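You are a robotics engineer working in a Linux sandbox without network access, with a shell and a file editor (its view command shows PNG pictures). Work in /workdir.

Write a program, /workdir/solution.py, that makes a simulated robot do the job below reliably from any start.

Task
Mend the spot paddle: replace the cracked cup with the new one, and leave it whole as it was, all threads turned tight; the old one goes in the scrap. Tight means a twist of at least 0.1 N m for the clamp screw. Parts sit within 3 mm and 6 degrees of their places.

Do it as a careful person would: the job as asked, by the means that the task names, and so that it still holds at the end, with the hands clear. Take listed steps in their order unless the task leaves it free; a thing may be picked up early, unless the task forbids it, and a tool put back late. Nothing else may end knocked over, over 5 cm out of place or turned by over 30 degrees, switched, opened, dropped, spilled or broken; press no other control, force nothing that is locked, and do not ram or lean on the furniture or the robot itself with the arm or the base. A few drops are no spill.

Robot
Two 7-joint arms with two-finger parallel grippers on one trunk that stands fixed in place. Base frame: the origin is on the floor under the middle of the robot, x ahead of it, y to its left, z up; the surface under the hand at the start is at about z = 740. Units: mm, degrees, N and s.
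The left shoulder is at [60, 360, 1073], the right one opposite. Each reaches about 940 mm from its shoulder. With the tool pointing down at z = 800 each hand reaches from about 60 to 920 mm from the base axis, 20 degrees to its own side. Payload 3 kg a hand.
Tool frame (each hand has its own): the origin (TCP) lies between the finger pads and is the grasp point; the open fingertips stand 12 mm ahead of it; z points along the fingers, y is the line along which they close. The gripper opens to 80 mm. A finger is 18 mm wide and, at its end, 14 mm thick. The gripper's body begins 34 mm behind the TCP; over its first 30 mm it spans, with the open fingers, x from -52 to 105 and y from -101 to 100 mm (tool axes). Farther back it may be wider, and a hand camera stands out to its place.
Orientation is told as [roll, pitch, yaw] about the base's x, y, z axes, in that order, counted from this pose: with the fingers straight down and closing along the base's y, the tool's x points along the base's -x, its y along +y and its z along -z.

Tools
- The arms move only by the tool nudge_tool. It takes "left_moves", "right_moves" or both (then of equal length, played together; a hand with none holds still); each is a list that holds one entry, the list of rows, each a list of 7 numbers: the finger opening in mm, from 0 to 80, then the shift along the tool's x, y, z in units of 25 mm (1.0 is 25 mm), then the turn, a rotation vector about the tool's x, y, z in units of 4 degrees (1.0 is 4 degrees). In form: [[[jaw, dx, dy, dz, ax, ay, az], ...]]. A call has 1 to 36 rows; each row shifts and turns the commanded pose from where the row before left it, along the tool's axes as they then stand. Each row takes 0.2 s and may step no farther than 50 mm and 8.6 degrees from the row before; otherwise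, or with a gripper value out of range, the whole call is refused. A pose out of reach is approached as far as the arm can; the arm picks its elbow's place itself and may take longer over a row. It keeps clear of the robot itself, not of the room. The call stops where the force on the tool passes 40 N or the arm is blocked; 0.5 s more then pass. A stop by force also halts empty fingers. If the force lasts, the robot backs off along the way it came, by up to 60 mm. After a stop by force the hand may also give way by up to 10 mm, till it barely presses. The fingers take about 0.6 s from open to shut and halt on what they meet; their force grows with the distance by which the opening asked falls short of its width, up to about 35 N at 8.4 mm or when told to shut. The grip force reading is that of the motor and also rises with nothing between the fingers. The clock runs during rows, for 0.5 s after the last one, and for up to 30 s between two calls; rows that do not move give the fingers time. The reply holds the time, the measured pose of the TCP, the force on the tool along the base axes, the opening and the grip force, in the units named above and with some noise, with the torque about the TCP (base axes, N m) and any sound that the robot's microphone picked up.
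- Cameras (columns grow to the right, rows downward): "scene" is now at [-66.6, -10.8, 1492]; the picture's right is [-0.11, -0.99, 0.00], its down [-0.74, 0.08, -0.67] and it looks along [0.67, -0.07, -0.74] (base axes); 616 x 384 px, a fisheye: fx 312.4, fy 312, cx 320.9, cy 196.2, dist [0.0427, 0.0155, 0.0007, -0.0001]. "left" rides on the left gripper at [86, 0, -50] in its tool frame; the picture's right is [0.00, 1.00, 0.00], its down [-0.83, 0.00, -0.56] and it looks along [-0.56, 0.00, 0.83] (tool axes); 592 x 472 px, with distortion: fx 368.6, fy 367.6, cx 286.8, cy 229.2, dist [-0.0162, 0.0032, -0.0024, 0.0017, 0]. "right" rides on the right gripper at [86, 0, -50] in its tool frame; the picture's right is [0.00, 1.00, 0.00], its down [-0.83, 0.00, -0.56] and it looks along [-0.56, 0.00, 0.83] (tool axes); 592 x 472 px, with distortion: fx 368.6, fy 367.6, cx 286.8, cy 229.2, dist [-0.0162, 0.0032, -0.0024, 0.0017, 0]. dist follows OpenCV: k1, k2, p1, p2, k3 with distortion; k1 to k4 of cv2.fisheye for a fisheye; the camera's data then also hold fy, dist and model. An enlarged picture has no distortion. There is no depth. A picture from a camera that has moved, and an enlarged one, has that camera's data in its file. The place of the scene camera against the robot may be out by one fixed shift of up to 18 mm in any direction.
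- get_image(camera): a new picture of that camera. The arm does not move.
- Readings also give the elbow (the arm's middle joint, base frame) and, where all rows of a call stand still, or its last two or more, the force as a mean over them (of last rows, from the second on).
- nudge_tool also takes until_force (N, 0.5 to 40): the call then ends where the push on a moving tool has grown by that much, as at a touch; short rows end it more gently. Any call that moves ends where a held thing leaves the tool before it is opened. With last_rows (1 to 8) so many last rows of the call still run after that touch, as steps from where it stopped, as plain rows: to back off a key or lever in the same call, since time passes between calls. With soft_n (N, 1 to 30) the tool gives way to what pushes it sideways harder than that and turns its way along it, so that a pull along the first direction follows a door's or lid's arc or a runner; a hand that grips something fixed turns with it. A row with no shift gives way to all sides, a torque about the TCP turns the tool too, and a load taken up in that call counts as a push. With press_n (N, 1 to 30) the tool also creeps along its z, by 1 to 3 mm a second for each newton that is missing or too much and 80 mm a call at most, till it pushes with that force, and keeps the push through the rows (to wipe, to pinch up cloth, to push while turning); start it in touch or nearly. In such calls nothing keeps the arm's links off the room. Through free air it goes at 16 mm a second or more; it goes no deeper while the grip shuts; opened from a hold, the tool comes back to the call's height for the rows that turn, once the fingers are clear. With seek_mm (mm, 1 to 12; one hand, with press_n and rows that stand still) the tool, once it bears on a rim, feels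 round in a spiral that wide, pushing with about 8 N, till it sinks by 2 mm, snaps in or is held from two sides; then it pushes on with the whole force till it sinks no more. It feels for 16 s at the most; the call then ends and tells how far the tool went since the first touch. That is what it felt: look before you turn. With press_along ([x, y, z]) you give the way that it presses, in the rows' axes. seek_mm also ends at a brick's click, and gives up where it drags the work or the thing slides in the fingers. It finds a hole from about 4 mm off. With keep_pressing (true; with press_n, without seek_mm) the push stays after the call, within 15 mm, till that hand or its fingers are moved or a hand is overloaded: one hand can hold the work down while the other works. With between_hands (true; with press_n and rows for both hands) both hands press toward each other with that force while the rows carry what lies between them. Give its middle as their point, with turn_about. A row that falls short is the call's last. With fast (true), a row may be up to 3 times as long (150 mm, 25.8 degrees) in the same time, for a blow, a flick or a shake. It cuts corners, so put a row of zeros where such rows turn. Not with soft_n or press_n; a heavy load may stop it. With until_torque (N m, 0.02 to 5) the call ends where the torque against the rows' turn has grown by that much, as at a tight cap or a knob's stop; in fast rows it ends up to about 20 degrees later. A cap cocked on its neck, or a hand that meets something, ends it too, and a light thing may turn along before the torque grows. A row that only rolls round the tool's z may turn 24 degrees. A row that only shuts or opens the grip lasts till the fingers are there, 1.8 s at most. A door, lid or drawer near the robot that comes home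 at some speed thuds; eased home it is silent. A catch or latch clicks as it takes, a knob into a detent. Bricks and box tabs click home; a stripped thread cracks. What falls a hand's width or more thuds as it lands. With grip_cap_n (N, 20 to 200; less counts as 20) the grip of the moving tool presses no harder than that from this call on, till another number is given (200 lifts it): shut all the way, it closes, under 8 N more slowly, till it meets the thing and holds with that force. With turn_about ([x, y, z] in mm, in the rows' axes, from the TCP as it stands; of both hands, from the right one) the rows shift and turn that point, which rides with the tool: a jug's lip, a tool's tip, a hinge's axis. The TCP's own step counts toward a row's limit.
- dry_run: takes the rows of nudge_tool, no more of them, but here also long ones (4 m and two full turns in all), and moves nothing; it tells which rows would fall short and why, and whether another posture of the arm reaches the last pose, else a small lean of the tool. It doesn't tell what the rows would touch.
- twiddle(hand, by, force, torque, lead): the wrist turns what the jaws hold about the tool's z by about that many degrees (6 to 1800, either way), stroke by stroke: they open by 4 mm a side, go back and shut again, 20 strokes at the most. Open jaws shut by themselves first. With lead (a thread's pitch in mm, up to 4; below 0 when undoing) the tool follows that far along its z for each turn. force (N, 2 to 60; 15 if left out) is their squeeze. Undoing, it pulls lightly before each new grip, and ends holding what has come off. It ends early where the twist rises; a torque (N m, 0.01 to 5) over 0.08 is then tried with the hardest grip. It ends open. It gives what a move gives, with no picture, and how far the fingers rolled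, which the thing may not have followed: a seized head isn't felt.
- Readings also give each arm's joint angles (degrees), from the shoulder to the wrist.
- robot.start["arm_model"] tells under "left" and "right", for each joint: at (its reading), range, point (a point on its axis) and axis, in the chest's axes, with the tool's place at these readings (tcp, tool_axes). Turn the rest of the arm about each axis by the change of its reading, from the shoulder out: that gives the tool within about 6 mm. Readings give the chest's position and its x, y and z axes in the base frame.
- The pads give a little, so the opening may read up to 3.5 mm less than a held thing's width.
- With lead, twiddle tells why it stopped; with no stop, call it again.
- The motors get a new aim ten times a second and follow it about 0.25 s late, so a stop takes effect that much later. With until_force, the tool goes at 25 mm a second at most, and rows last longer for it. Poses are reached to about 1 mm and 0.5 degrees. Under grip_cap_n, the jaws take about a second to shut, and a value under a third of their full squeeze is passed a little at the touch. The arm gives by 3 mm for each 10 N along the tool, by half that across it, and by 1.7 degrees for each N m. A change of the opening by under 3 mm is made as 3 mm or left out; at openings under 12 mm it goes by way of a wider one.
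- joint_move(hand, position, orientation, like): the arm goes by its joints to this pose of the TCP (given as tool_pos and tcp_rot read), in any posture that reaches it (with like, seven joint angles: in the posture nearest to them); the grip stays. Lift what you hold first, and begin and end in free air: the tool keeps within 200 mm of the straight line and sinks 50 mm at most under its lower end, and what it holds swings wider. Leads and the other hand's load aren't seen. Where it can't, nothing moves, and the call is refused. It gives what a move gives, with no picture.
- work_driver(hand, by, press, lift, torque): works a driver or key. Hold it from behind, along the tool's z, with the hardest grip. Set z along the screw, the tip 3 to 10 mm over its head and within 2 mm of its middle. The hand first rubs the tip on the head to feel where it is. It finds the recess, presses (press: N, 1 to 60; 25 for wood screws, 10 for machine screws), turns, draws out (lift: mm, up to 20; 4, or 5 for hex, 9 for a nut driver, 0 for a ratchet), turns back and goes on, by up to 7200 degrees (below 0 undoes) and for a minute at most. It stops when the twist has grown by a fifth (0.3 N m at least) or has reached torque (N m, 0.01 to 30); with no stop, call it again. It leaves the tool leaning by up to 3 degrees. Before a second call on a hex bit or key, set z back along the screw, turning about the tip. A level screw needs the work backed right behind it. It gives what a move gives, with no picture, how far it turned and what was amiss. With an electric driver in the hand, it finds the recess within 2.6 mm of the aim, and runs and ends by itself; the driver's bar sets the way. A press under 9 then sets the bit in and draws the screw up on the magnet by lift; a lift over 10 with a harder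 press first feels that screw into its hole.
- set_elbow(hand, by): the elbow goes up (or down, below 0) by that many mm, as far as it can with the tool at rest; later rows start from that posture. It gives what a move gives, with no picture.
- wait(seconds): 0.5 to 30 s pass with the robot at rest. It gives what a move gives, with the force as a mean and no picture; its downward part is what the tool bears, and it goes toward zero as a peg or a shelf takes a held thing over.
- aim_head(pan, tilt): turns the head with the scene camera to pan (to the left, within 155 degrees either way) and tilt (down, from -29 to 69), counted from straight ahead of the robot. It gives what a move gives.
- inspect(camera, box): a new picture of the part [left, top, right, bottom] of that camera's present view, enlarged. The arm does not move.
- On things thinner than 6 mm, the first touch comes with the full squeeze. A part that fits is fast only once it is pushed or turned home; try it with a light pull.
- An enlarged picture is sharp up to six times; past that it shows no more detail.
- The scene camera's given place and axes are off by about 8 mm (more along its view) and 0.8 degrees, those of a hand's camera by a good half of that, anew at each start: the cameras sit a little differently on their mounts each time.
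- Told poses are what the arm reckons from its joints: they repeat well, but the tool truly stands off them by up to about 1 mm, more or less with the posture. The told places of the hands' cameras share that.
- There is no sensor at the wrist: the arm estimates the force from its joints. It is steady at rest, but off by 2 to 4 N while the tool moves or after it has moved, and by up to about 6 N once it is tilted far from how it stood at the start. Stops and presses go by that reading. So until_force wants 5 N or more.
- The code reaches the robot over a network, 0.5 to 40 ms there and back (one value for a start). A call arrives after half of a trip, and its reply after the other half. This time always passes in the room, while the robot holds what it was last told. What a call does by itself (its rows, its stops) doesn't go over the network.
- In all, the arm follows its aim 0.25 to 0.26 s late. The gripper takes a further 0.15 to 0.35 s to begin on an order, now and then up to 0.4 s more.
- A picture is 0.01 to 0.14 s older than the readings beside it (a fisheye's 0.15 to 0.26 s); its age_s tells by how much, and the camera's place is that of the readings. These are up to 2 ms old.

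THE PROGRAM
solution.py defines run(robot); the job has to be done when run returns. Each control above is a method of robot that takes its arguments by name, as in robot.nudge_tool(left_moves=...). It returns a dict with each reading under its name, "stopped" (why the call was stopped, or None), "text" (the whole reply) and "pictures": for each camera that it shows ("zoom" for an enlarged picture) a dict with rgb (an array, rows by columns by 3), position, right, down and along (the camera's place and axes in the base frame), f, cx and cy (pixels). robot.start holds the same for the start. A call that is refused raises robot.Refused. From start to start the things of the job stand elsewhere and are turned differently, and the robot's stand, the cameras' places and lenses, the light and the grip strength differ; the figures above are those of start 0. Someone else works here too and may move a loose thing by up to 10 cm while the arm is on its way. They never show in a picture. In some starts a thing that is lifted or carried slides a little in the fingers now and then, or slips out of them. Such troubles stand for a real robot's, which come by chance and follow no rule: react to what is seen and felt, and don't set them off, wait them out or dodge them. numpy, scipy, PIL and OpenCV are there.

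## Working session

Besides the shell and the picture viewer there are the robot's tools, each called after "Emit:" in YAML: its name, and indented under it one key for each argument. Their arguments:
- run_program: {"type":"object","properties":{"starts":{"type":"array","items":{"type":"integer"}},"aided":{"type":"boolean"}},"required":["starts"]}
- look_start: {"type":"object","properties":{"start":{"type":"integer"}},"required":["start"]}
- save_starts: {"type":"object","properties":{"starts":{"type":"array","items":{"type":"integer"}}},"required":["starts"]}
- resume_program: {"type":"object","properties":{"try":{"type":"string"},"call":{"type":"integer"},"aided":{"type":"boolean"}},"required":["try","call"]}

Start 0 reads:
time: 0.0
left_tool_pos: [596.4, 262.1, 1056.1]
left_tcp_rot: [0.0, 0.0, 0.0]
left_wrist_force: [0.0, 0.1, 0.0]
left_wrist_torque: [-0.01, -0.01, 0.0]
left_finger_gap: 80.0
left_grasp_force: 0.1
left_joint angles: [7.4, 0.5, 2.9, 120.2, 0.0, 59.3, 10.3]
left_elbow: [143.8, 345.1, 1388.2]
right_tool_pos: [620.1, -217.6, 1007.3]
right_tcp_rot: [0.0, 0.0, 0.0]
right_wrist_force: [-0.1, 0.0, 0.0]
right_wrist_torque: [0.0, 0.0, -0.01]
right_finger_gap: 80.0
right_grasp_force: 0.0
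right_joint angles: [9.9, 8.9, 4.5, 117.0, -0.8, 54.1, 14.9]
right_elbow: [186.8, -331.1, 1373.2]
chest position: [0.1, -0.1, 1073.0]
chest axes: [[1.0, 0.0, 0.0], [0.0, 1.0, 0.0], [0.0, 0.0, 1.0]]
head pan, tilt: [-6.3, 47.9]
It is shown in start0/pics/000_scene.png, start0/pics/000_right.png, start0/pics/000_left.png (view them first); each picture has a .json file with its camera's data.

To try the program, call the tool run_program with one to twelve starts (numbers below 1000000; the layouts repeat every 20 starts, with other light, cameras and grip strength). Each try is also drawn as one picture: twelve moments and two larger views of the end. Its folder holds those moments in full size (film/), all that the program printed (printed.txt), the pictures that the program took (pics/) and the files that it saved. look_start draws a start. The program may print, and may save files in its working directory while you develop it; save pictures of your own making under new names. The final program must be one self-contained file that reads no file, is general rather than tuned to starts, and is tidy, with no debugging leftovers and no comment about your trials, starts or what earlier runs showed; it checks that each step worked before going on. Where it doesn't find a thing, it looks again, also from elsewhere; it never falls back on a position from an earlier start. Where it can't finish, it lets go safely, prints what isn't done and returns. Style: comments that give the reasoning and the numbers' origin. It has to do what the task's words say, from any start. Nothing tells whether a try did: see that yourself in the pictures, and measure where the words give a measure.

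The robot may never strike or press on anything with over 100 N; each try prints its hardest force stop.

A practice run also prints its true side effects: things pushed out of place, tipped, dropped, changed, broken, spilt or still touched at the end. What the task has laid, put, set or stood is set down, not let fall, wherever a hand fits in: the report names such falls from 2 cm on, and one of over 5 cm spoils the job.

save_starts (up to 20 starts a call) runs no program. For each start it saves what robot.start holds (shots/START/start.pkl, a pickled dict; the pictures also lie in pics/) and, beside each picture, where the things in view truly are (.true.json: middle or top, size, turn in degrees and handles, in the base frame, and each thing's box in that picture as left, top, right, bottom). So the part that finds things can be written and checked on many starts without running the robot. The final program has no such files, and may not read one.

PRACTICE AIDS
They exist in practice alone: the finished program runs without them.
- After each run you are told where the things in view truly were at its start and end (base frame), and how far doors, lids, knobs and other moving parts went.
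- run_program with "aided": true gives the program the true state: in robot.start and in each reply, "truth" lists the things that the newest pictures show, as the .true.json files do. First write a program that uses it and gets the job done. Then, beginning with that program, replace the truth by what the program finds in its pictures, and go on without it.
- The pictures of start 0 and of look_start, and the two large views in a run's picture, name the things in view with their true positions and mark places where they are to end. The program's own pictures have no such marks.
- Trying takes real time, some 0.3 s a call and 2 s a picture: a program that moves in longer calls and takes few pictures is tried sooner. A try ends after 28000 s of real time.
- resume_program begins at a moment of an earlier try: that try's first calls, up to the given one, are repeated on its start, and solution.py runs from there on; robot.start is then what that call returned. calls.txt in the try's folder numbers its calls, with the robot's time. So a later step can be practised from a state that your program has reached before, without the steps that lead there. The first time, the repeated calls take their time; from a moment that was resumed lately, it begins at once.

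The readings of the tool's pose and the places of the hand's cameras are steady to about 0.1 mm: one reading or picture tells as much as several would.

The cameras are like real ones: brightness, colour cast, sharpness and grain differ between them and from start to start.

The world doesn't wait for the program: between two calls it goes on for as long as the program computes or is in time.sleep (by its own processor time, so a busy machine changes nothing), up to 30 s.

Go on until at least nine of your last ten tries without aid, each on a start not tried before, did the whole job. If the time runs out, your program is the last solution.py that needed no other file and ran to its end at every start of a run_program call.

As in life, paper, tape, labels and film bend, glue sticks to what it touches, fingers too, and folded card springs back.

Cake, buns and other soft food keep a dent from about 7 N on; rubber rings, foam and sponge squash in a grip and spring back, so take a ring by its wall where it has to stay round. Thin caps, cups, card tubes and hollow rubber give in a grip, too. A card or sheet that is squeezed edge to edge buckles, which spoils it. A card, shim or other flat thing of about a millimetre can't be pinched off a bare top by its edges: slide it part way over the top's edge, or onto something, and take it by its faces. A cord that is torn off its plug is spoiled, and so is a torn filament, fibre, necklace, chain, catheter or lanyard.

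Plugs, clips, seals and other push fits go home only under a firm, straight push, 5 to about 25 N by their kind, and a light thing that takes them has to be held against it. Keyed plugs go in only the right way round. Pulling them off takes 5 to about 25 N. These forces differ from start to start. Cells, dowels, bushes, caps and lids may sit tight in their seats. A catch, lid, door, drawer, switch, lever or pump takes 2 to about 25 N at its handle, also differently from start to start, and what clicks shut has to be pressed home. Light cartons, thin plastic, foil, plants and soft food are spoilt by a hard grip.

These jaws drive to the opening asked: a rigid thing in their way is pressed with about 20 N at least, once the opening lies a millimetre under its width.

```bash
cd /workdir; ls -laR . | head -50; cat start0/pics/*.json; nproc; free -g; python3 -c "import numpy, scipy, cv2, PIL; print(numpy.__version__, scipy.__version__, cv2.__version__, PIL.__version__)"
```

```text
.:
total 16
drwxr-xr-x  4 agent agent 4096 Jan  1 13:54 .
drwxr-xr-x 22 root  root  4096 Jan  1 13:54 ..
drwxr-xr-x  2 agent agent 4096 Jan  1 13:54 pics
drwxr-xr-x  3 agent agent 4096 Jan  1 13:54 start0

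./pics:
total 8
drwxr-xr-x 2 agent agent 4096 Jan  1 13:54 .
drwxr-xr-x 4 agent agent 4096 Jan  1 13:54 ..

./start0:
total 12
drwxr-xr-x 3 agent agent 4096 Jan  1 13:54 .
drwxr-xr-x 4 agent agent 4096 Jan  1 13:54 ..
drwxr-xr-x 2 agent agent 4096 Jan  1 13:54 pics

./start0/pics:
total 1108
drwxr-xr-x 2 agent agent   4096 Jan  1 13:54 .
drwxr-xr-x 3 agent agent   4096 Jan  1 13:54 ..
-rw-r--r-- 1 agent agent    273 Jan  1  1970 000_left.json
-rw-r--r-- 1 agent agent 416899 Jan  1  1970 000_left.png
-rw-r--r-- 1 agent agent    272 Jan  1  1970 000_right.json
-rw-r--r-- 1 agent agent 299737 Jan  1  1970 000_right.png
-rw-r--r-- 1 agent agent    270 Jan  1  1970 000_scene.json
-rw-r--r-- 1 agent agent 389432 Jan  1  1970 000_scene.png
{"position": [510.7, 261.1, 1106.9], "right": [0.0011, 1.0, 0.0001], "down": [0.8269, -0.0011, 0.5624], "along": [0.5624, -0.0006, -0.8269], "f": 368.6, "cx": 286.8, "cy": 229.2, "fy": 367.6, "dist": [-0.0162, 0.0032, -0.0024, 0.0017, 0], "model": "radial", "age_s": 0.024}{"position": [535.2, -218.0, 1057.1], "right": [0.0012, 1.0, 0.0005], "down": [0.8271, -0.0012, 0.562], "along": [0.562, -0.0003, -0.8271], "f": 368.6, "cx": 286.8, "cy": 229.2, "fy": 367.6, "dist": [-0.0162, 0.0032, -0.0024, 0.0017, 0], "model": "radial", "age_s": 0.028}{"position": [-66.6, -10.8, 1492.0], "right": [-0.1099, -0.9939, 0.0], "down": [-0.7369, 0.0815, -0.671], "along": [0.667, -0.0737, -0.7414], "f": 312.4, "cx": 320.9, "cy": 196.2, "fy": 312.0, "dist": [0.0427, 0.0155, 0.0007, -0.0001], "model": "fisheye", "age_s": 0.25}2
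               total        used        free      shared  buff/cache   available
Mem:               3           0           3           0           0           3
Swap:              0           0           0
2.3.5 1.16.1 4.12.0 12.3.0
```

View /workdir/start0/pics/000_scene.png

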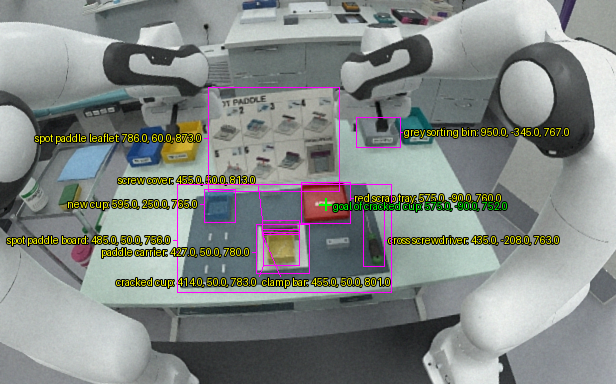

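View /workdir/start0/pics/000_right.png

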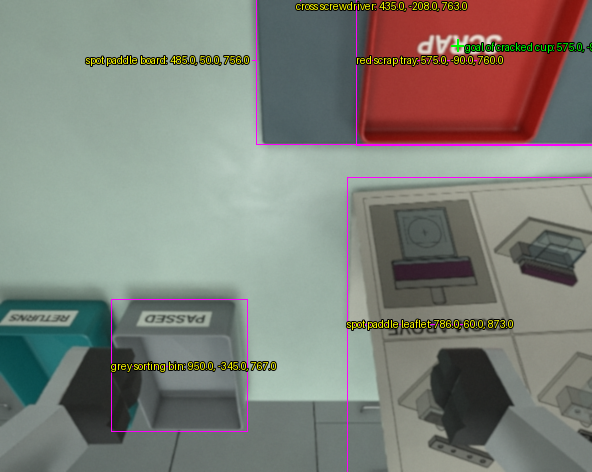

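View /workdir/start0/pics/000_left.png

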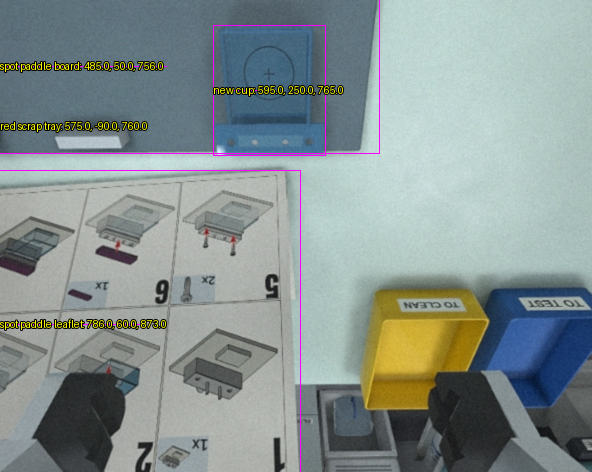

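Emit:
save_starts:
  starts: [0,1,2,3,4,5,6,7,8,9,10,11,12,13,14,15,16,17,18,19]

```text
shots/0: start.pkl, pics/000_scene.true.json, pics/000_right.true.json, pics/000_left.true.json
shots/1: start.pkl, pics/000_scene.true.json, pics/000_right.true.json, pics/000_left.true.json
shots/2: start.pkl, pics/000_scene.true.json, pics/000_right.true.json, pics/000_left.true.json
shots/3: start.pkl, pics/000_scene.true.json, pics/000_right.true.json, pics/000_left.true.json
shots/4: start.pkl, pics/000_scene.true.json, pics/000_right.true.json, pics/000_left.true.json
shots/5: start.pkl, pics/000_scene.true.json, pics/000_right.true.json, pics/000_left.true.json
shots/6: start.pkl, pics/000_scene.true.json, pics/000_right.true.json, pics/000_left.true.json
shots/7: start.pkl, pics/000_scene.true.json, pics/000_right.true.json, pics/000_left.true.json
shots/8: start.pkl, pics/000_scene.true.json, pics/000_right.true.json, pics/000_left.true.json
shots/9: start.pkl, pics/000_scene.true.json, pics/000_right.true.json, pics/000_left.true.json
shots/10: start.pkl, pics/000_scene.true.json, pics/000_right.true.json, pics/000_left.true.json
shots/11: start.pkl, pics/000_scene.true.json, pics/000_right.true.json, pics/000_left.true.json
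shots/12: start.pkl, pics/000_scene.true.json, pics/000_right.true.json, pics/000_left.true.json
shots/13: start.pkl, pics/000_scene.true.json, pics/000_right.true.json, pics/000_left.true.json
shots/14: start.pkl, pics/000_scene.true.json, pics/000_right.true.json, pics/000_left.true.json
shots/15: start.pkl, pics/000_scene.true.json, pics/000_right.true.json, pics/000_left.true.json
shots/16: start.pkl, pics/000_scene.true.json, pics/000_right.true.json, pics/000_left.true.json
shots/17: start.pkl, pics/000_scene.true.json, pics/000_right.true.json, pics/000_left.true.json
shots/18: start.pkl, pics/000_scene.true.json, pics/000_right.true.json, pics/000_left.true.json
shots/19: start.pkl, pics/000_scene.true.json, pics/000_right.true.json, pics/000_left.true.json
```

```bash
cd /workdir; ls shots/0 shots/0/pics; cat shots/0/pics/000_scene.true.json; echo; python3 -c "
import pickle
s=pickle.load(open('shots/0/start.pkl','rb'))
for k,v in s.items():
    if k=='pictures':
        for c,p in v.items(): print(c,{a:(b if a!='rgb' else b.shape) for a,b in p.items()})
    else: print(k,repr(v))
"
```

```text
shots/0:
pics
start.pkl

shots/0/pics:
000_left.json
000_left.png
000_left.true.json
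000_right.json
000_right.png
000_right.true.json
000_scene.json
000_scene.png
000_scene.true.json
{"time_s": 0.0, "things": [{"name": "new cup", "centre": [595.0, 250.0, 765.0], "size": [100.0, 105.0, 34.0], "yaw": -90.0, "tilt": 0, "foot_top_z": [748.0, 782.0], "box": [204, 189, 235, 222]}, {"name": "clamp bar", "centre": [455.0, 50.0, 801.0], "size": [100.0, 22.0, 9.0], "yaw": -90.0, "tilt": 0, "foot_top_z": [797.0, 806.0], "box": [262, 229, 299, 234]}, {"name": "screw cover", "centre": [455.0, 50.0, 813.0], "size": [100.0, 22.0, 12.0], "yaw": -90.0, "tilt": 0, "foot_top_z": [807.0, 819.0], "box": [262, 220, 299, 232]}, {"name": "cracked cup", "centre": [414.0, 50.0, 783.0], "size": [100.0, 105.0, 34.0], "yaw": -90.0, "tilt": 0, "foot_top_z": [766.0, 800.0], "box": [263, 232, 299, 265]}, {"name": "scrap", "top": [575.0, -90.0, 752.0], "size": [128.0, 128.0], "yaw": -90.0}, {"name": "red scrap tray", "centre": [575.0, -90.0, 760.0], "size": [140.0, 140.0, 25.0], "yaw": -90.0, "tilt": 0, "foot_top_z": [748.0, 773.0], "box": [301, 182, 350, 223]}, {"name": "cross screwdriver", "centre": [435.0, -208.0, 763.0], "size": [204.0, 34.0, 31.0], "yaw": 0.0, "tilt": 0, "foot_top_z": [748.0, 779.0], "handles": [[379.0, -208.0, 763.0]], "box": [363, 209, 384, 266]}, {"name": "spot paddle leaflet", "centre": [786.0, 60.0, 873.0], "size": [420.0, 193.0, 265.0], "yaw": -86.0, "tilt": 0, "foot_top_z": [740.0, 1005.0], "box": [208, 87, 339, 191]}, {"name": "spot paddle board", "centre": [485.0, 50.0, 756.0], "size": [580.0, 340.0, 33.0], "yaw": -90.0, "tilt": 0, "foot_top_z": [740.0, 773.0], "box": [177, 184, 391, 292]}, {"name": "paddle carrier", "centre": [427.0, 50.0, 780.0], "size": [140.0, 150.0, 63.0], "yaw": -90.0, "tilt": 0, "foot_top_z": [748.0, 811.0], "box": [256, 224, 309, 273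]}, {"name": "grey sorting bin", "centre": [950.0, -345.0, 767.0], "size": [130.0, 200.0, 55.0], "yaw": -90.0, "tilt": 0, "foot_top_z": [740.0, 795.0], "box": [356, 117, 400, 147]}]}
stopped None
text 'time: 0.0\nleft_tool_pos: [596.4, 262.1, 1056.1]\nleft_tcp_rot: [0.0, 0.0, 0.0]\nleft_wrist_force: [0.0, 0.1, 0.0]\nleft_wrist_torque: [-0.01, -0.01, 0.0]\nleft_finger_gap: 80.0\nleft_grasp_force: 0.1\nleft_joint angles: [7.4, 0.5, 2.9, 120.2, 0.0, 59.3, 10.3]\nleft_elbow: [143.8, 345.1, 1388.2]\nright_tool_pos: [620.1, -217.6, 1007.3]\nright_tcp_rot: [0.0, 0.0, 0.0]\nright_wrist_force: [-0.1, 0.0, 0.0]\nright_wrist_torque: [0.0, 0.0, -0.01]\nright_finger_gap: 80.0\nright_grasp_force: 0.0\nright_joint angles: [9.9, 8.9, 4.5, 117.0, -0.8, 54.1, 14.9]\nright_elbow: [186.8, -331.1, 1373.2]\nchest position: [0.1, -0.1, 1073.0]\nchest axes: [[1.0, 0.0, 0.0], [0.0, 1.0, 0.0], [0.0, 0.0, 1.0]]\nhead pan, tilt: [-6.3, 47.9]'
time 0.0
left_tool_pos [596.4, 262.1, 1056.1]
left_tcp_rot [0.0, 0.0, 0.0]
left_wrist_force [0.0, 0.1, 0.0]
left_wrist_torque [-0.01, -0.01, 0.0]
left_finger_gap 80.0
left_grasp_force 0.1
left_joint angles [7.4, 0.5, 2.9, 120.2, 0.0, 59.3, 10.3]
left_elbow [143.8, 345.1, 1388.2]
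right_tool_pos [620.1, -217.6, 1007.3]
right_tcp_rot [0.0, 0.0, 0.0]
right_wrist_force [-0.1, 0.0, 0.0]
right_wrist_torque [0.0, 0.0, -0.01]
right_finger_gap 80.0
right_grasp_force 0.0
right_joint angles [9.9, 8.9, 4.5, 117.0, -0.8, 54.1, 14.9]
right_elbow [186.8, -331.1, 1373.2]
chest position [0.1, -0.1, 1073.0]
chest axes [[1.0, 0.0, 0.0], [0.0, 1.0, 0.0], [0.0, 0.0, 1.0]]
head pan, tilt [-6.3, 47.9]
scene {'position': array([ -66.6,  -10.8, 1492. ]), 'right': array([-0.1099, -0.9939,  0.    ]), 'down': array([-0.7369,  0.0815, -0.671 ]), 'along': array([ 0.667 , -0.0737, -0.7414]), 'f': 312.4, 'cx': 320.9, 'cy': 196.2, 'fy': 312.0, 'dist': array([ 0.0427,  0.0155,  0.0007, -0.0001]), 'model': 'fisheye', 'age_s': 0.25, 'rgb': (384, 616, 3)}
right {'position': array([ 535.2, -218. , 1057.1]), 'right': array([1.2e-03, 1.0e+00, 5.0e-04]), 'down': array([ 0.8271, -0.0012,  0.562 ]), 'along': array([ 5.620e-01, -3.000e-04, -8.271e-01]), 'f': 368.6, 'cx': 286.8, 'cy': 229.2, 'fy': 367.6, 'dist': array([-0.0162,  0.0032, -0.0024,  0.0017,  0.    ]), 'model': 'radial', 'age_s': 0.028, 'rgb': (472, 592, 3)}
left {'position': array([ 510.7,  261.1, 1106.9]), 'right': array([1.1e-03, 1.0e+00, 1.0e-04]), 'down': array([ 0.8269, -0.0011,  0.5624]), 'along': array([ 5.624e-01, -6.000e-04, -8.269e-01]), 'f': 368.6, 'cx': 286.8, 'cy': 229.2, 'fy': 367.6, 'dist': array([-0.0162,  0.0032, -0.0024,  0.0017,  0.    ]), 'model': 'radial', 'age_s': 0.024, 'rgb': (472, 592, 3)}
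arm_model {'left': {'at': [7.42, 0.47, 2.94, 120.24, -0.02, 59.26, 10.34], 'range': [[-164.0, 164.0], [-99.0, 99.0], [-164.0, 164.0], [6.0, 174.0], [-164.0, 164.0], [-33.0, 179.0], [-209.0, 119.0]], 'point': [[60.0, 360.0, 0.0], [60.0, 360.0, 0.0], [62.6, 359.7, 316.0], [143.7, 344.8, 315.3], [509.9, 277.9, 190.1], [509.9, 277.9, 190.1], [596.5, 262.0, 83.2]], 'axis': [[0.0, 0.0, -1.0], [0.1291, 0.9916, 0.0], [-0.0081, 0.0011, -1.0], [0.1798, 0.9837, -0.0004], [-0.8457, 0.1548, 0.5107], [0.18, 0.9837, -0.0001], [-0.0005, 0.0002, 1.0]], 'slides': [False, False, False, False, False, False, False], 'tcp': [596.6, 262.0, -16.8], 'tool_axes': [[-1.0, 0.0004, -0.0005], [0.0004, 1.0, -0.0002], [0.0005, -0.0002, -1.0]]}, 'right': {'at': [9.94, 8.89, 4.46, 117.01, -0.84, 54.12, 14.85], 'range': [[-164.0, 164.0], [-99.0, 99.0], [-164.0, 164.0], [6.0, 174.0], [-164.0, 164.0], [-33.0, 179.0], [-209.0, 119.0]], 'point': [[60.0, -360.0, 0.0], [60.0, -360.0, 0.0], [108.1, -351.6, 312.2], [187.0, -331.2, 299.5], [534.9, -240.4, 141.4], [534.9, -240.4, 141.4], [619.9, -217.8, 34.4]], 'axis': [[0.0, 0.0, 1.0], [-0.1726, 0.985, 0.0], [0.1521, 0.0267, 0.988], [-0.2477, 0.9688, 0.012], [0.7834, 0.2075, -0.5859], [-0.256, 0.9667, 0.0001], [0.0002, 0.0002, -1.0]], 'slides': [False, False, False, False, False, False, False], 'tcp': [620.0, -217.8, -65.6], 'tool_axes': [[-1.0, 0.0004, -0.0002], [0.0004, 1.0, 0.0002], [0.0002, 0.0002, -1.0]]}}
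```

```bash
cd /workdir; python3 -c "
import json
for i in range(20):
    t=json.load(open(f'shots/{i}/pics/000_scene.true.json'))
    print(i)
    L=t if isinstance(t,list) else t.get('things',t)
    for o in L:
        print('   ',{k:v for k,v in o.items() if k!='box'} if isinstance(o,dict) else (o,L[o]))
" | head -150
```

```text
0
    {'name': 'new cup', 'centre': [595.0, 250.0, 765.0], 'size': [100.0, 105.0, 34.0], 'yaw': -90.0, 'tilt': 0, 'foot_top_z': [748.0, 782.0]}
    {'name': 'clamp bar', 'centre': [455.0, 50.0, 801.0], 'size': [100.0, 22.0, 9.0], 'yaw': -90.0, 'tilt': 0, 'foot_top_z': [797.0, 806.0]}
    {'name': 'screw cover', 'centre': [455.0, 50.0, 813.0], 'size': [100.0, 22.0, 12.0], 'yaw': -90.0, 'tilt': 0, 'foot_top_z': [807.0, 819.0]}
    {'name': 'cracked cup', 'centre': [414.0, 50.0, 783.0], 'size': [100.0, 105.0, 34.0], 'yaw': -90.0, 'tilt': 0, 'foot_top_z': [766.0, 800.0]}
    {'name': 'scrap', 'top': [575.0, -90.0, 752.0], 'size': [128.0, 128.0], 'yaw': -90.0}
    {'name': 'red scrap tray', 'centre': [575.0, -90.0, 760.0], 'size': [140.0, 140.0, 25.0], 'yaw': -90.0, 'tilt': 0, 'foot_top_z': [748.0, 773.0]}
    {'name': 'cross screwdriver', 'centre': [435.0, -208.0, 763.0], 'size': [204.0, 34.0, 31.0], 'yaw': 0.0, 'tilt': 0, 'foot_top_z': [748.0, 779.0], 'handles': [[379.0, -208.0, 763.0]]}
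    {'name': 'spot paddle leaflet', 'centre': [786.0, 60.0, 873.0], 'size': [420.0, 193.0, 265.0], 'yaw': -86.0, 'tilt': 0, 'foot_top_z': [740.0, 1005.0]}
    {'name': 'spot paddle board', 'centre': [485.0, 50.0, 756.0], 'size': [580.0, 340.0, 33.0], 'yaw': -90.0, 'tilt': 0, 'foot_top_z': [740.0, 773.0]}
    {'name': 'paddle carrier', 'centre': [427.0, 50.0, 780.0], 'size': [140.0, 150.0, 63.0], 'yaw': -90.0, 'tilt': 0, 'foot_top_z': [748.0, 811.0]}
    {'name': 'grey sorting bin', 'centre': [950.0, -345.0, 767.0], 'size': [130.0, 200.0, 55.0], 'yaw': -90.0, 'tilt': 0, 'foot_top_z': [740.0, 795.0]}
1
    {'name': 'new cup', 'centre': [629.0, -31.0, 765.0], 'size': [100.0, 105.0, 34.0], 'yaw': 11.0, 'tilt': 0, 'foot_top_z': [748.0, 782.0]}
    {'name': 'clamp bar', 'centre': [505.0, -50.0, 801.0], 'size': [100.0, 22.0, 9.0], 'yaw': -90.0, 'tilt': 0, 'foot_top_z': [797.0, 806.0]}
    {'name': 'screw cover', 'centre': [505.0, -50.0, 813.0], 'size': [100.0, 22.0, 12.0], 'yaw': -90.0, 'tilt': 0, 'foot_top_z': [807.0, 819.0]}
    {'name': 'cracked cup', 'centre': [464.0, -50.0, 783.0], 'size': [100.0, 105.0, 34.0], 'yaw': -90.0, 'tilt': 0, 'foot_top_z': [766.0, 800.0]}
    {'name': 'scrap', 'top': [625.0, -190.0, 752.0], 'size': [128.0, 128.0], 'yaw': -90.0}
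    {'name': 'cross screwdriver', 'centre': [485.0, -308.0, 763.0], 'size': [204.0, 34.0, 31.0], 'yaw': 0.0, 'tilt': 0, 'foot_top_z': [748.0, 779.0], 'handles': [[429.0, -308.0, 763.0]]}
    {'name': 'red scrap tray', 'centre': [625.0, -190.0, 760.0], 'size': [140.0, 140.0, 25.0], 'yaw': -90.0, 'tilt': 0, 'foot_top_z': [748.0, 773.0]}
    {'name': 'spot paddle leaflet', 'centre': [836.0, -3.0, 873.0], 'size': [420.0, 193.0, 265.0], 'yaw': -94.0, 'tilt': 0, 'foot_top_z': [740.0, 1005.0]}
    {'name': 'paddle carrier', 'centre': [477.0, -50.0, 780.0], 'size': [140.0, 150.0, 63.0], 'yaw': -90.0, 'tilt': 0, 'foot_top_z': [748.0, 811.0]}
    {'name': 'spot paddle board', 'centre': [535.0, -50.0, 756.0], 'size': [580.0, 340.0, 33.0], 'yaw': -90.0, 'tilt': 0, 'foot_top_z': [740.0, 773.0]}
2
    {'name': 'new cup', 'centre': [695.0, 250.0, 765.0], 'size': [100.0, 105.0, 34.0], 'yaw': -90.0, 'tilt': 0, 'foot_top_z': [748.0, 782.0]}
    {'name': 'rubber pad strip', 'centre': [555.0, 50.0, 794.0], 'size': [100.0, 22.0, 5.0], 'yaw': -90.0, 'tilt': 0, 'foot_top_z': [792.0, 797.0]}
    {'name': 'clamp bar', 'centre': [555.0, 50.0, 801.0], 'size': [100.0, 22.0, 9.0], 'yaw': -90.0, 'tilt': 0, 'foot_top_z': [797.0, 806.0]}
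    {'name': 'screw cover', 'centre': [555.0, 50.0, 813.0], 'size': [100.0, 22.0, 12.0], 'yaw': -90.0, 'tilt': 0, 'foot_top_z': [807.0, 819.0]}
    {'name': 'cracked cup', 'centre': [514.0, 50.0, 783.0], 'size': [100.0, 105.0, 34.0], 'yaw': -90.0, 'tilt': 0, 'foot_top_z': [766.0, 800.0]}
    {'name': 'scrap', 'top': [675.0, -90.0, 752.0], 'size': [128.0, 128.0], 'yaw': -90.0}
    {'name': 'cross screwdriver', 'centre': [535.0, -208.0, 763.0], 'size': [204.0, 34.0, 31.0], 'yaw': 0.0, 'tilt': 0, 'foot_top_z': [748.0, 779.0], 'handles': [[479.0, -208.0, 763.0]]}
    {'name': 'red scrap tray', 'centre': [675.0, -90.0, 760.0], 'size': [140.0, 140.0, 25.0], 'yaw': -90.0, 'tilt': 0, 'foot_top_z': [748.0, 773.0]}
    {'name': 'paddle carrier', 'centre': [527.0, 50.0, 780.0], 'size': [140.0, 150.0, 63.0], 'yaw': -90.0, 'tilt': 0, 'foot_top_z': [748.0, 811.0]}
    {'name': 'spot paddle board', 'centre': [585.0, 50.0, 756.0], 'size': [580.0, 340.0, 33.0], 'yaw': -90.0, 'tilt': 0, 'foot_top_z': [740.0, 773.0]}
    {'name': 'spot paddle leaflet', 'centre': [881.0, 18.0, 873.0], 'size': [420.0, 193.0, 265.0], 'yaw': -87.0, 'tilt': 0, 'foot_top_z': [740.0, 1005.0]}
3
    {'name': 'new cup', 'centre': [523.0, 139.0, 765.0], 'size': [100.0, 105.0, 34.0], 'yaw': -83.0, 'tilt': 0, 'foot_top_z': [748.0, 782.0]}
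    {'name': 'clamp bar', 'centre': [405.0, 0.0, 801.0], 'size': [100.0, 22.0, 9.0], 'yaw': -90.0, 'tilt': 0, 'foot_top_z': [797.0, 806.0]}
    {'name': 'screw cover', 'centre': [405.0, 0.0, 813.0], 'size': [100.0, 22.0, 12.0], 'yaw': -90.0, 'tilt': 0, 'foot_top_z': [807.0, 819.0]}
    {'name': 'cracked cup', 'centre': [364.0, 0.0, 783.0], 'size': [100.0, 105.0, 34.0], 'yaw': -90.0, 'tilt': 0, 'foot_top_z': [766.0, 800.0]}
    {'name': 'scrap', 'top': [525.0, -140.0, 752.0], 'size': [128.0, 128.0], 'yaw': -90.0}
    {'name': 'red scrap tray', 'centre': [525.0, -140.0, 760.0], 'size': [140.0, 140.0, 25.0], 'yaw': -90.0, 'tilt': 0, 'foot_top_z': [748.0, 773.0]}
    {'name': 'cross screwdriver', 'centre': [385.0, -258.0, 763.0], 'size': [204.0, 34.0, 31.0], 'yaw': 0.0, 'tilt': 0, 'foot_top_z': [748.0, 779.0], 'handles': [[329.0, -258.0, 763.0]]}
    {'name': 'spot paddle leaflet', 'centre': [745.0, -25.0, 873.0], 'size': [420.0, 193.0, 265.0], 'yaw': -85.0, 'tilt': 0, 'foot_top_z': [740.0, 1005.0]}
    {'name': 'spot paddle board', 'centre': [435.0, 0.0, 756.0], 'size': [580.0, 340.0, 33.0], 'yaw': -90.0, 'tilt': 0, 'foot_top_z': [740.0, 773.0]}
    {'name': 'paddle carrier', 'centre': [377.0, 0.0, 780.0], 'size': [140.0, 150.0, 63.0], 'yaw': -90.0, 'tilt': 0, 'foot_top_z': [748.0, 811.0]}
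    {'name': 'grey sorting bin', 'centre': [900.0, -395.0, 767.0], 'size': [130.0, 200.0, 55.0], 'yaw': -90.0, 'tilt': 0, 'foot_top_z': [740.0, 795.0]}
4
    {'name': 'new cup', 'centre': [669.0, 193.0, 765.0], 'size': [100.0, 105.0, 34.0], 'yaw': -109.0, 'tilt': 9, 'foot_top_z': [738.0, 792.0]}
    {'name': 'rubber pad strip', 'centre': [505.0, -100.0, 794.0], 'size': [100.0, 22.0, 5.0], 'yaw': -90.0, 'tilt': 0, 'foot_top_z': [792.0, 797.0]}
    {'name': 'clamp bar', 'centre': [505.0, -100.0, 801.0], 'size': [100.0, 22.0, 9.0], 'yaw': -90.0, 'tilt': 0, 'foot_top_z': [797.0, 806.0]}
    {'name': 'screw cover', 'centre': [505.0, -100.0, 813.0], 'size': [100.0, 22.0, 12.0], 'yaw': -90.0, 'tilt': 0, 'foot_top_z': [807.0, 819.0]}
    {'name': 'cracked cup', 'centre': [464.0, -100.0, 783.0], 'size': [100.0, 105.0, 34.0], 'yaw': -90.0, 'tilt': 0, 'foot_top_z': [766.0, 800.0]}
    {'name': 'scrap', 'top': [625.0, -240.0, 752.0], 'size': [128.0, 128.0], 'yaw': -90.0}
    {'name': 'red scrap tray', 'centre': [625.0, -240.0, 760.0], 'size': [140.0, 140.0, 25.0], 'yaw': -90.0, 'tilt': 0, 'foot_top_z': [748.0, 773.0]}
    {'name': 'cross screwdriver', 'centre': [485.0, -358.0, 763.0], 'size': [204.0, 34.0, 31.0], 'yaw': 0.0, 'tilt': 0, 'foot_top_z': [748.0, 779.0], 'handles': [[429.0, -358.0, 763.0]]}
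    {'name': 'paddle carrier', 'centre': [477.0, -100.0, 780.0], 'size': [140.0, 150.0, 63.0], 'yaw': -90.0, 'tilt': 0, 'foot_top_z': [748.0, 811.0]}
    {'name': 'spot paddle leaflet', 'centre': [861.0, -134.0, 873.0], 'size': [420.0, 193.0, 265.0], 'yaw': -95.0, 'tilt': 0, 'foot_top_z': [740.0, 1005.0]}
    {'name': 'spot paddle board', 'centre': [535.0, -100.0, 756.0], 'size': [580.0, 340.0, 33.0], 'yaw': -90.0, 'tilt': 0, 'foot_top_z': [740.0, 773.0]}
5
    {'name': 'new cup', 'centre': [485.0, 229.0, 765.0], 'size': [100.0, 105.0, 34.0], 'yaw': -173.0, 'tilt': 0, 'foot_top_z': [748.0, 782.0]}
    {'name': 'rubber pad strip', 'centre': [405.0, -50.0, 794.0], 'size': [100.0, 22.0, 5.0], 'yaw': -90.0, 'tilt': 0, 'foot_top_z': [792.0, 797.0]}
    {'name': 'clamp bar', 'centre': [405.0, -50.0, 801.0], 'size': [100.0, 22.0, 9.0], 'yaw': -90.0, 'tilt': 0, 'foot_top_z': [797.0, 806.0]}
    {'name': 'screw cover', 'centre': [405.0, -50.0, 813.0], 'size': [100.0, 22.0, 12.0], 'yaw': -90.0, 'tilt': 0, 'foot_top_z': [807.0, 819.0]}
    {'name': 'cracked cup', 'centre': [364.0, -50.0, 783.0], 'size': [100.0, 105.0, 34.0], 'yaw': -90.0, 'tilt': 0, 'foot_top_z': [766.0, 800.0]}
    {'name': 'scrap', 'top': [525.0, -190.0, 752.0], 'size': [128.0, 128.0], 'yaw': -90.0}
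    {'name': 'red scrap tray', 'centre': [525.0, -190.0, 760.0], 'size': [140.0, 140.0, 25.0], 'yaw': -90.0, 'tilt': 0, 'foot_top_z': [748.0, 773.0]}
    {'name': 'cross screwdriver', 'centre': [385.0, -308.0, 763.0], 'size': [204.0, 34.0, 31.0], 'yaw': 0.0, 'tilt': 0, 'foot_top_z': [748.0, 779.0], 'handles': [[329.0, -308.0, 763.0]]}
    {'name': 'paddle carrier', 'centre': [377.0, -50.0, 780.0], 'size': [140.0, 150.0, 63.0], 'yaw': -90.0, 'tilt': 0, 'foot_top_z': [748.0, 811.0]}
    {'name': 'spot paddle board', 'centre': [435.0, -50.0, 756.0], 'size': [580.0, 340.0, 33.0], 'yaw': -90.0, 'tilt': 0, 'foot_top_z': [740.0, 773.0]}
    {'name': 'spot paddle leaflet', 'centre': [726.0, 7.0, 873.0], 'size': [420.0, 193.0, 265.0], 'yaw': -92.0, 'tilt': 0, 'foot_top_z': [740.0, 1005.0]}
6
    {'name': 'new cup', 'centre': [597.0, 69.0, 765.0], 'size': [100.0, 105.0, 34.0], 'yaw': -128.0, 'tilt': 0, 'foot_top_z': [748.0, 782.0]}
    {'name': 'rubber pad strip', 'centre': [455.0, -50.0, 794.0], 'size': [100.0, 22.0, 5.0], 'yaw': -90.0, 'tilt': 0, 'foot_top_z': [792.0, 797.0]}
    {'name': 'clamp bar', 'centre': [455.0, -50.0, 801.0], 'size': [100.0, 22.0, 9.0], 'yaw': -90.0, 'tilt': 0, 'foot_top_z': [797.0, 806.0]}
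    {'name': 'screw cover', 'centre': [455.0, -50.0, 813.0], 'size': [100.0, 22.0, 12.0], 'yaw': -90.0, 'tilt': 0, 'foot_top_z': [807.0, 819.0]}
    {'name': 'cracked cup', 'centre': [414.0, -50.0, 783.0], 'size': [100.0, 105.0, 34.0], 'yaw': -90.0, 'tilt': 0, 'foot_top_z': [766.0, 800.0]}
    {'name': 'scrap', 'top': [575.0, -190.0, 752.0], 'size': [128.0, 128.0], 'yaw': -90.0}
    {'name': 'spot paddle leaflet', 'centre': [797.0, -92.0, 873.0], 'size': [420.0, 193.0, 265.0], 'yaw': -86.0, 'tilt': 0, 'foot_top_z': [740.0, 1005.0]}
    {'name': 'cross screwdriver', 'centre': [435.0, -308.0, 763.0], 'size': [204.0, 34.0, 31.0], 'yaw': 0.0, 'tilt': 0, 'foot_top_z': [748.0, 779.0], 'handles': [[379.0, -308.0, 763.0]]}
    {'name': 'red scrap tray', 'centre': [575.0, -190.0, 760.0], 'size': [140.0, 140.0, 25.0], 'yaw': -90.0, 'tilt': 0, 'foot_top_z': [748.0, 773.0]}
    {'name': 'spot paddle board', 'centre': [485.0, -50.0, 756.0], 'size': [580.0, 340.0, 33.0], 'yaw': -90.0, 'tilt': 0, 'foot_top_z': [740.0, 773.0]}
    {'name': 'paddle carrier', 'centre': [427.0, -50.0, 780.0], 'size': [140.0, 150.0, 63.0], 'yaw': -90.0, 'tilt': 0, 'foot_top_z': [748.0, 811.0]}
    {'name': 'yellow sorting bin', 'centre': [950.0, 345.0, 767.0], 'size': [130.0, 200.0, 55.0], 'yaw': -90.0, 'tilt': 0, 'foot_top_z': [740.0, 795.0]}
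7
    {'name': 'new cup', 'centre': [591.0, 112.0, 765.0], 'size': [100.0, 105.0, 34.0], 'yaw': 88.0, 'tilt': 0, 'foot_top_z': [748.0, 782.0]}
    {'name': 'clamp bar', 'centre': [455.0, 0.0, 801.0], 'size': [100.0, 22.0, 9.0], 'yaw': -90.0, 'tilt': 0, 'foot_top_z': [797.0, 806.0]}
    {'name': 'screw cover', 'centre': [455.0, 0.0, 813.0], 'size': [100.0, 22.0, 12.0], 'yaw': -90.0, 'tilt': 0, 'foot_top_z': [807.0, 819.0]}
    {'name': 'cracked cup', 'centre': [414.0, 0.0, 783.0], 'size': [100.0, 105.0, 34.0], 'yaw': -90.0, 'tilt': 0, 'foot_top_z': [766.0, 800.0]}
    {'name': 'scrap', 'top': [575.0, -140.0, 752.0], 'size': [128.0, 128.0], 'yaw': -90.0}
    {'name': 'red scrap tray', 'centre': [575.0, -140.0, 760.0], 'size': [140.0, 140.0, 25.0], 'yaw': -90.0, 'tilt': 0, 'foot_top_z': [748.0, 773.0]}
    {'name': 'cross screwdriver', 'centre': [435.0, -258.0, 763.0], 'size': [204.0, 34.0, 31.0], 'yaw': 0.0, 'tilt': 0, 'foot_top_z': [748.0, 779.0], 'handles': [[379.0, -258.0, 763.0]]}
    {'name': 'spot paddle leaflet', 'centre': [824.0, -36.0, 873.0], 'size': [420.0, 193.0, 265.0], 'yaw': -87.0, 'tilt': 0, 'foot_top_z': [740.0, 1005.0]}
    {'name': 'spot paddle board', 'centre': [485.0, 0.0, 756.0], 'size': [580.0, 340.0, 33.0], 'yaw': -90.0, 'tilt': 0, 'foot_top_z': [740.0, 773.0]}
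    {'name': 'paddle carrier', 'centre': [427.0, 0.0, 780.0], 'size': [140.0, 150.0, 63.0], 'yaw': -90.0, 'tilt': 0, 'foot_top_z': [748.0, 811.0]}
    {'name': 'yellow sorting bin', 'centre': [950.0, 395.0, 767.0], 'size': [130.0, 200.0, 55.0], 'yaw': -90.0, 'tilt': 0, 'foot_top_z': [740.0, 795.0]}
8
    {'name': 'new cup', 'centre': [647.0, 48.0, 765.0], 'size': [100.0, 105.0, 34.0], 'yaw': -126.0, 'tilt': 0, 'foot_top_z': [748.0, 782.0]}
    {'name': 'rubber pad strip', 'centre': [505.0, -100.0, 794.0], 'size': [100.0, 22.0, 5.0], 'yaw': -90.0, 'tilt': 0, 'foot_top_z': [792.0, 797.0]}
    {'name': 'clamp bar', 'centre': [505.0, -100.0, 801.0], 'size': [100.0, 22.0, 9.0], 'yaw': -90.0, 'tilt': 0, 'foot_top_z': [797.0, 806.0]}
    {'name': 'screw cover', 'centre': [505.0, -100.0, 813.0], 'size': [100.0, 22.0, 12.0], 'yaw': -90.0, 'tilt': 0, 'foot_top_z': [807.0, 819.0]}
    {'name': 'cracked cup', 'centre': [464.0, -100.0, 783.0], 'size': [100.0, 105.0, 34.0], 'yaw': -90.0, 'tilt': 0, 'foot_top_z': [766.0, 800.0]}
    {'name': 'scrap', 'top': [625.0, -240.0, 752.0], 'size': [128.0, 128.0], 'yaw': -90.0}
    {'name': 'paddle carrier', 'centre': [477.0, -100.0, 780.0], 'size': [140.0, 150.0, 63.0], 'yaw': -90.0, 'tilt': 0, 'foot_top_z': [748.0, 811.0]}
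    {'name': 'spot paddle board', 'centre': [535.0, -100.0, 756.0], 'size': [580.0, 340.0, 33.0], 'yaw': -90.0, 'tilt': 0, 'foot_top_z': [740.0, 773.0]}
    {'name': 'cross screwdriver', 'centre': [485.0, -358.0, 763.0], 'size': [204.0, 34.0, 31.0], 'yaw': 0.0, 'tilt': 0, 'foot_top_z': [748.0, 779.0], 'handles': [[429.0, -358.0, 763.0]]}
    {'name': 'red scrap tray', 'centre': [625.0, -240.0, 760.0], 'size': [140.0, 140.0, 25.0], 'yaw': -90.0, 'tilt': 0, 'foot_top_z': [748.0, 773.0]}
    {'name': 'spot paddle leaflet', 'centre': [836.0, -73.0, 873.0], 'size': [420.0, 193.0, 265.0], 'yaw': -90.0, 'tilt': 0, 'foot_top_z': [740.0, 1005.0]}
9
    {'name': 'new cup', 'centre': [595.0, 200.0, 765.0], 'size': [100.0, 105.0, 34.0], 'yaw': -90.0, 'tilt': 0, 'foot_top_z': [748.0, 782.0]}
    {'name': 'rubber pad strip', 'centre': [455.0, 0.0, 794.0], 'size': [100.0, 22.0, 5.0], 'yaw': -90.0, 'tilt': 0, 'foot_top_z': [792.0, 797.0]}
    {'name': 'clamp bar', 'centre': [455.0, 0.0, 801.0], 'size': [100.0, 22.0, 9.0], 'yaw': -90.0, 'tilt': 0, 'foot_top_z': [797.0, 806.0]}
    {'name': 'screw cover', 'centre': [455.0, 0.0, 813.0], 'size': [100.0, 22.0, 12.0], 'yaw': -90.0, 'tilt': 0, 'foot_top_z': [807.0, 819.0]}
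    {'name': 'cracked cup', 'centre': [414.0, 0.0, 783.0], 'size': [100.0, 105.0, 34.0], 'yaw': -90.0, 'tilt': 0, 'foot_top_z': [766.0, 800.0]}
    {'name': 'scrap', 'top': [575.0, -140.0, 752.0], 'size': [128.0, 128.0], 'yaw': -90.0}
    {'name': 'cross screwdriver', 'centre': [435.0, -258.0, 763.0], 'size': [204.0, 34.0, 31.0], 'yaw': 0.0, 'tilt': 0, 'foot_top_z': [748.0, 779.0], 'handles': [[379.0, -258.0, 763.0]]}
    {'name': 'red scrap tray', 'centre': [575.0, -140.0, 760.0], 'size': [140.0, 140.0, 25.0], 'yaw': -90.0, 'tilt': 0, 'foot_top_z': [748.0, 773.0]}
    {'name': 'paddle carrier', 'centre': [427.0, 0.0, 780.0], 'size': [140.0, 150.0, 63.0], 'yaw': -90.0, 'tilt': 0, 'foot_top_z': [748.0, 811.0]}
    {'name': 'spot paddle board', 'centre': [485.0, 0.0, 756.0], 'size': [580.0, 340.0, 33.0], 'yaw': -90.0, 'tilt': 0, 'foot_top_z': [740.0, 773.0]}
    {'name': 'spot paddle leaflet', 'centre': [779.0, -4.0, 873.0], 'size': [420.0, 193.0, 265.0], 'yaw': -92.0, 'tilt': 0, 'foot_top_z': [740.0, 1005.0]}
10
    {'name': 'new cup', 'centre': [563.0, 223.0, 765.0], 'size': [100.0, 105.0, 34.0], 'yaw': 171.0, 'tilt': 0, 'foot_top_z': [748.0, 782.0]}
    {'name': 'rubber pad strip', 'centre': [405.0, -50.0, 794.0], 'size': [100.0, 22.0, 5.0], 'yaw': -90.0, 'tilt': 0, 'foot_top_z': [792.0, 797.0]}
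    {'name': 'clamp bar', 'centre': [405.0, -50.0, 801.0], 'size': [100.0, 22.0, 9.0], 'yaw': -90.0, 'tilt': 0, 'foot_top_z': [797.0, 806.0]}
    {'name': 'screw cover', 'centre': [405.0, -50.0, 813.0], 'size': [100.0, 22.0, 12.0], 'yaw': -90.0, 'tilt': 0, 'foot_top_z': [807.0, 819.0]}
    {'name': 'cracked cup', 'centre': [364.0, -50.0, 783.0], 'size': [100.0, 105.0, 34.0], 'yaw': -90.0, 'tilt': 0, 'foot_top_z': [766.0, 800.0]}
    {'name': 'scrap', 'top': [525.0, -190.0, 752.0], 'size': [128.0, 128.0], 'yaw': -90.0}
    {'name': 'red scrap tray', 'centre': [525.0, -190.0, 760.0], 'size': [140.0, 140.0, 25.0], 'yaw': -90.0, 'tilt': 0, 'foot_top_z': [748.0, 773.0]}
    {'name': 'cross screwdriver', 'centre': [385.0, -308.0, 763.0], 'size': [204.0, 34.0, 31.0], 'yaw': 0.0, 'tilt': 0, 'foot_top_z': [748.0, 779.0], 'handles': [[329.0, -308.0, 763.0]]}
    {'name': 'paddle carrier', 'centre': [377.0, -50.0, 780.0], 'size': [140.0, 150.0, 63.0], 'yaw': -90.0, 'tilt': 0, 'foot_top_z': [748.0, 811.0]}
    {'name': 'spot paddle board', 'centre': [435.0, -50.0, 756.0], 'size': [580.0, 340.0, 33.0], 'yaw': -90.0, 'tilt': 0, 'foot_top_z': [740.0, 773.0]}
    {'name': 'spot paddle leaflet', 'centre': [756.0, -105.0, 873.0], 'size': [420.0, 193.0, 265.0], 'yaw': -82.0, 'tilt': 0, 'foot_top_z': [740.0, 1005.0]}
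11
    {'name': 'new cup', 'centre': [545.0, 150.0, 765.0], 'size': [100.0, 105.0, 34.0], 'yaw': -90.0, 'tilt': 0, 'foot_top_z': [748.0, 782.0]}
    {'name': 'clamp bar', 'centre': [405.0, -50.0, 801.0], 'size': [100.0, 22.0, 9.0], 'yaw': -90.0, 'tilt': 0, 'foot_top_z': [797.0, 806.0]}
    {'name': 'screw cover', 'centre': [405.0, -50.0, 813.0], 'size': [100.0, 22.0, 12.0], 'yaw': -90.0, 'tilt': 0, 'foot_top_z': [807.0, 819.0]}
    {'name': 'cracked cup', 'centre': [364.0, -50.0, 783.0], 'size': [100.0, 105.0, 34.0], 'yaw': -90.0, 'tilt': 0, 'foot_top_z': [766.0, 800.0]}
    {'name': 'scrap', 'top': [525.0, -190.0, 752.0], 'size': [128.0, 128.0], 'yaw': -90.0}
    {'name': 'red scrap tray', 'centre': [525.0, -190.0, 760.0], 'size': [140.0, 140.0, 25.0], 'yaw': -90.0, 'tilt': 0, 'foot_top_z': [748.0, 773.0]}
    {'name': 'cross screwdriver', 'centre': [385.0, -308.0, 763.0], 'size': [204.0, 34.0, 31.0], 'yaw': 0.0, 'tilt': 0, 'foot_top_z': [748.0, 779.0], 'handles': [[329.0, -308.0, 763.0]]}
    {'name': 'spot paddle leaflet', 'centre': [733.0, -25.0, 873.0], 'size': [420.0, 193.0, 265.0], 'yaw': -93.0, 'tilt': 0, 'foot_top_z': [740.0, 1005.0]}
    {'name': 'paddle carrier', 'centre': [377.0, -50.0, 780.0], 'size': [140.0, 150.0, 63.0], 'yaw': -90.0, 'tilt': 0, 'foot_top_z': [748.0, 811.0]}
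    {'name': 'spot paddle board', 'centre': [435.0, -50.0, 756.0], 'size': [580.0, 340.0, 33.0], 'yaw': -90.0, 'tilt': 0, 'foot_top_z': [740.0, 773.0]}
    {'name': 'yellow sorting bin', 'centre': [900.0, 345.0, 767.0], 'size': [130.0, 200.0, 55.0], 'yaw': -90.0, 'tilt': 0, 'foot_top_z': [740.0, 795.0]}
12
    {'name': 'new cup', 'centre': [535.0, 118.0, 765.0], 'size': [100.0, 105.0, 34.0], 'yaw': -173.0, 'tilt': 0, 'foot_top_z': [748.0, 782.0]}
    {'name': 'clamp bar', 'centre': [405.0, 0.0, 801.0], 'size': [100.0, 22.0, 9.0], 'yaw': -90.0, 'tilt': 0, 'foot_top_z': [797.0, 806.0]}
    {'name': 'screw cover', 'centre': [405.0, 0.0, 813.0], 'size': [100.0, 22.0, 12.0], 'yaw': -90.0, 'tilt': 0, 'foot_top_z': [807.0, 819.0]}
    {'name': 'cracked cup', 'centre': [364.0, 0.0, 783.0], 'size': [100.0, 105.0, 34.0], 'yaw': -90.0, 'tilt': 0, 'foot_top_z': [766.0, 800.0]}
    {'name': 'scrap', 'top': [525.0, -140.0, 752.0], 'size': [128.0, 128.0], 'yaw': -90.0}Exception ignored on flushing sys.stdout:
BrokenPipeError: [Errno 32] Broken pipe
```

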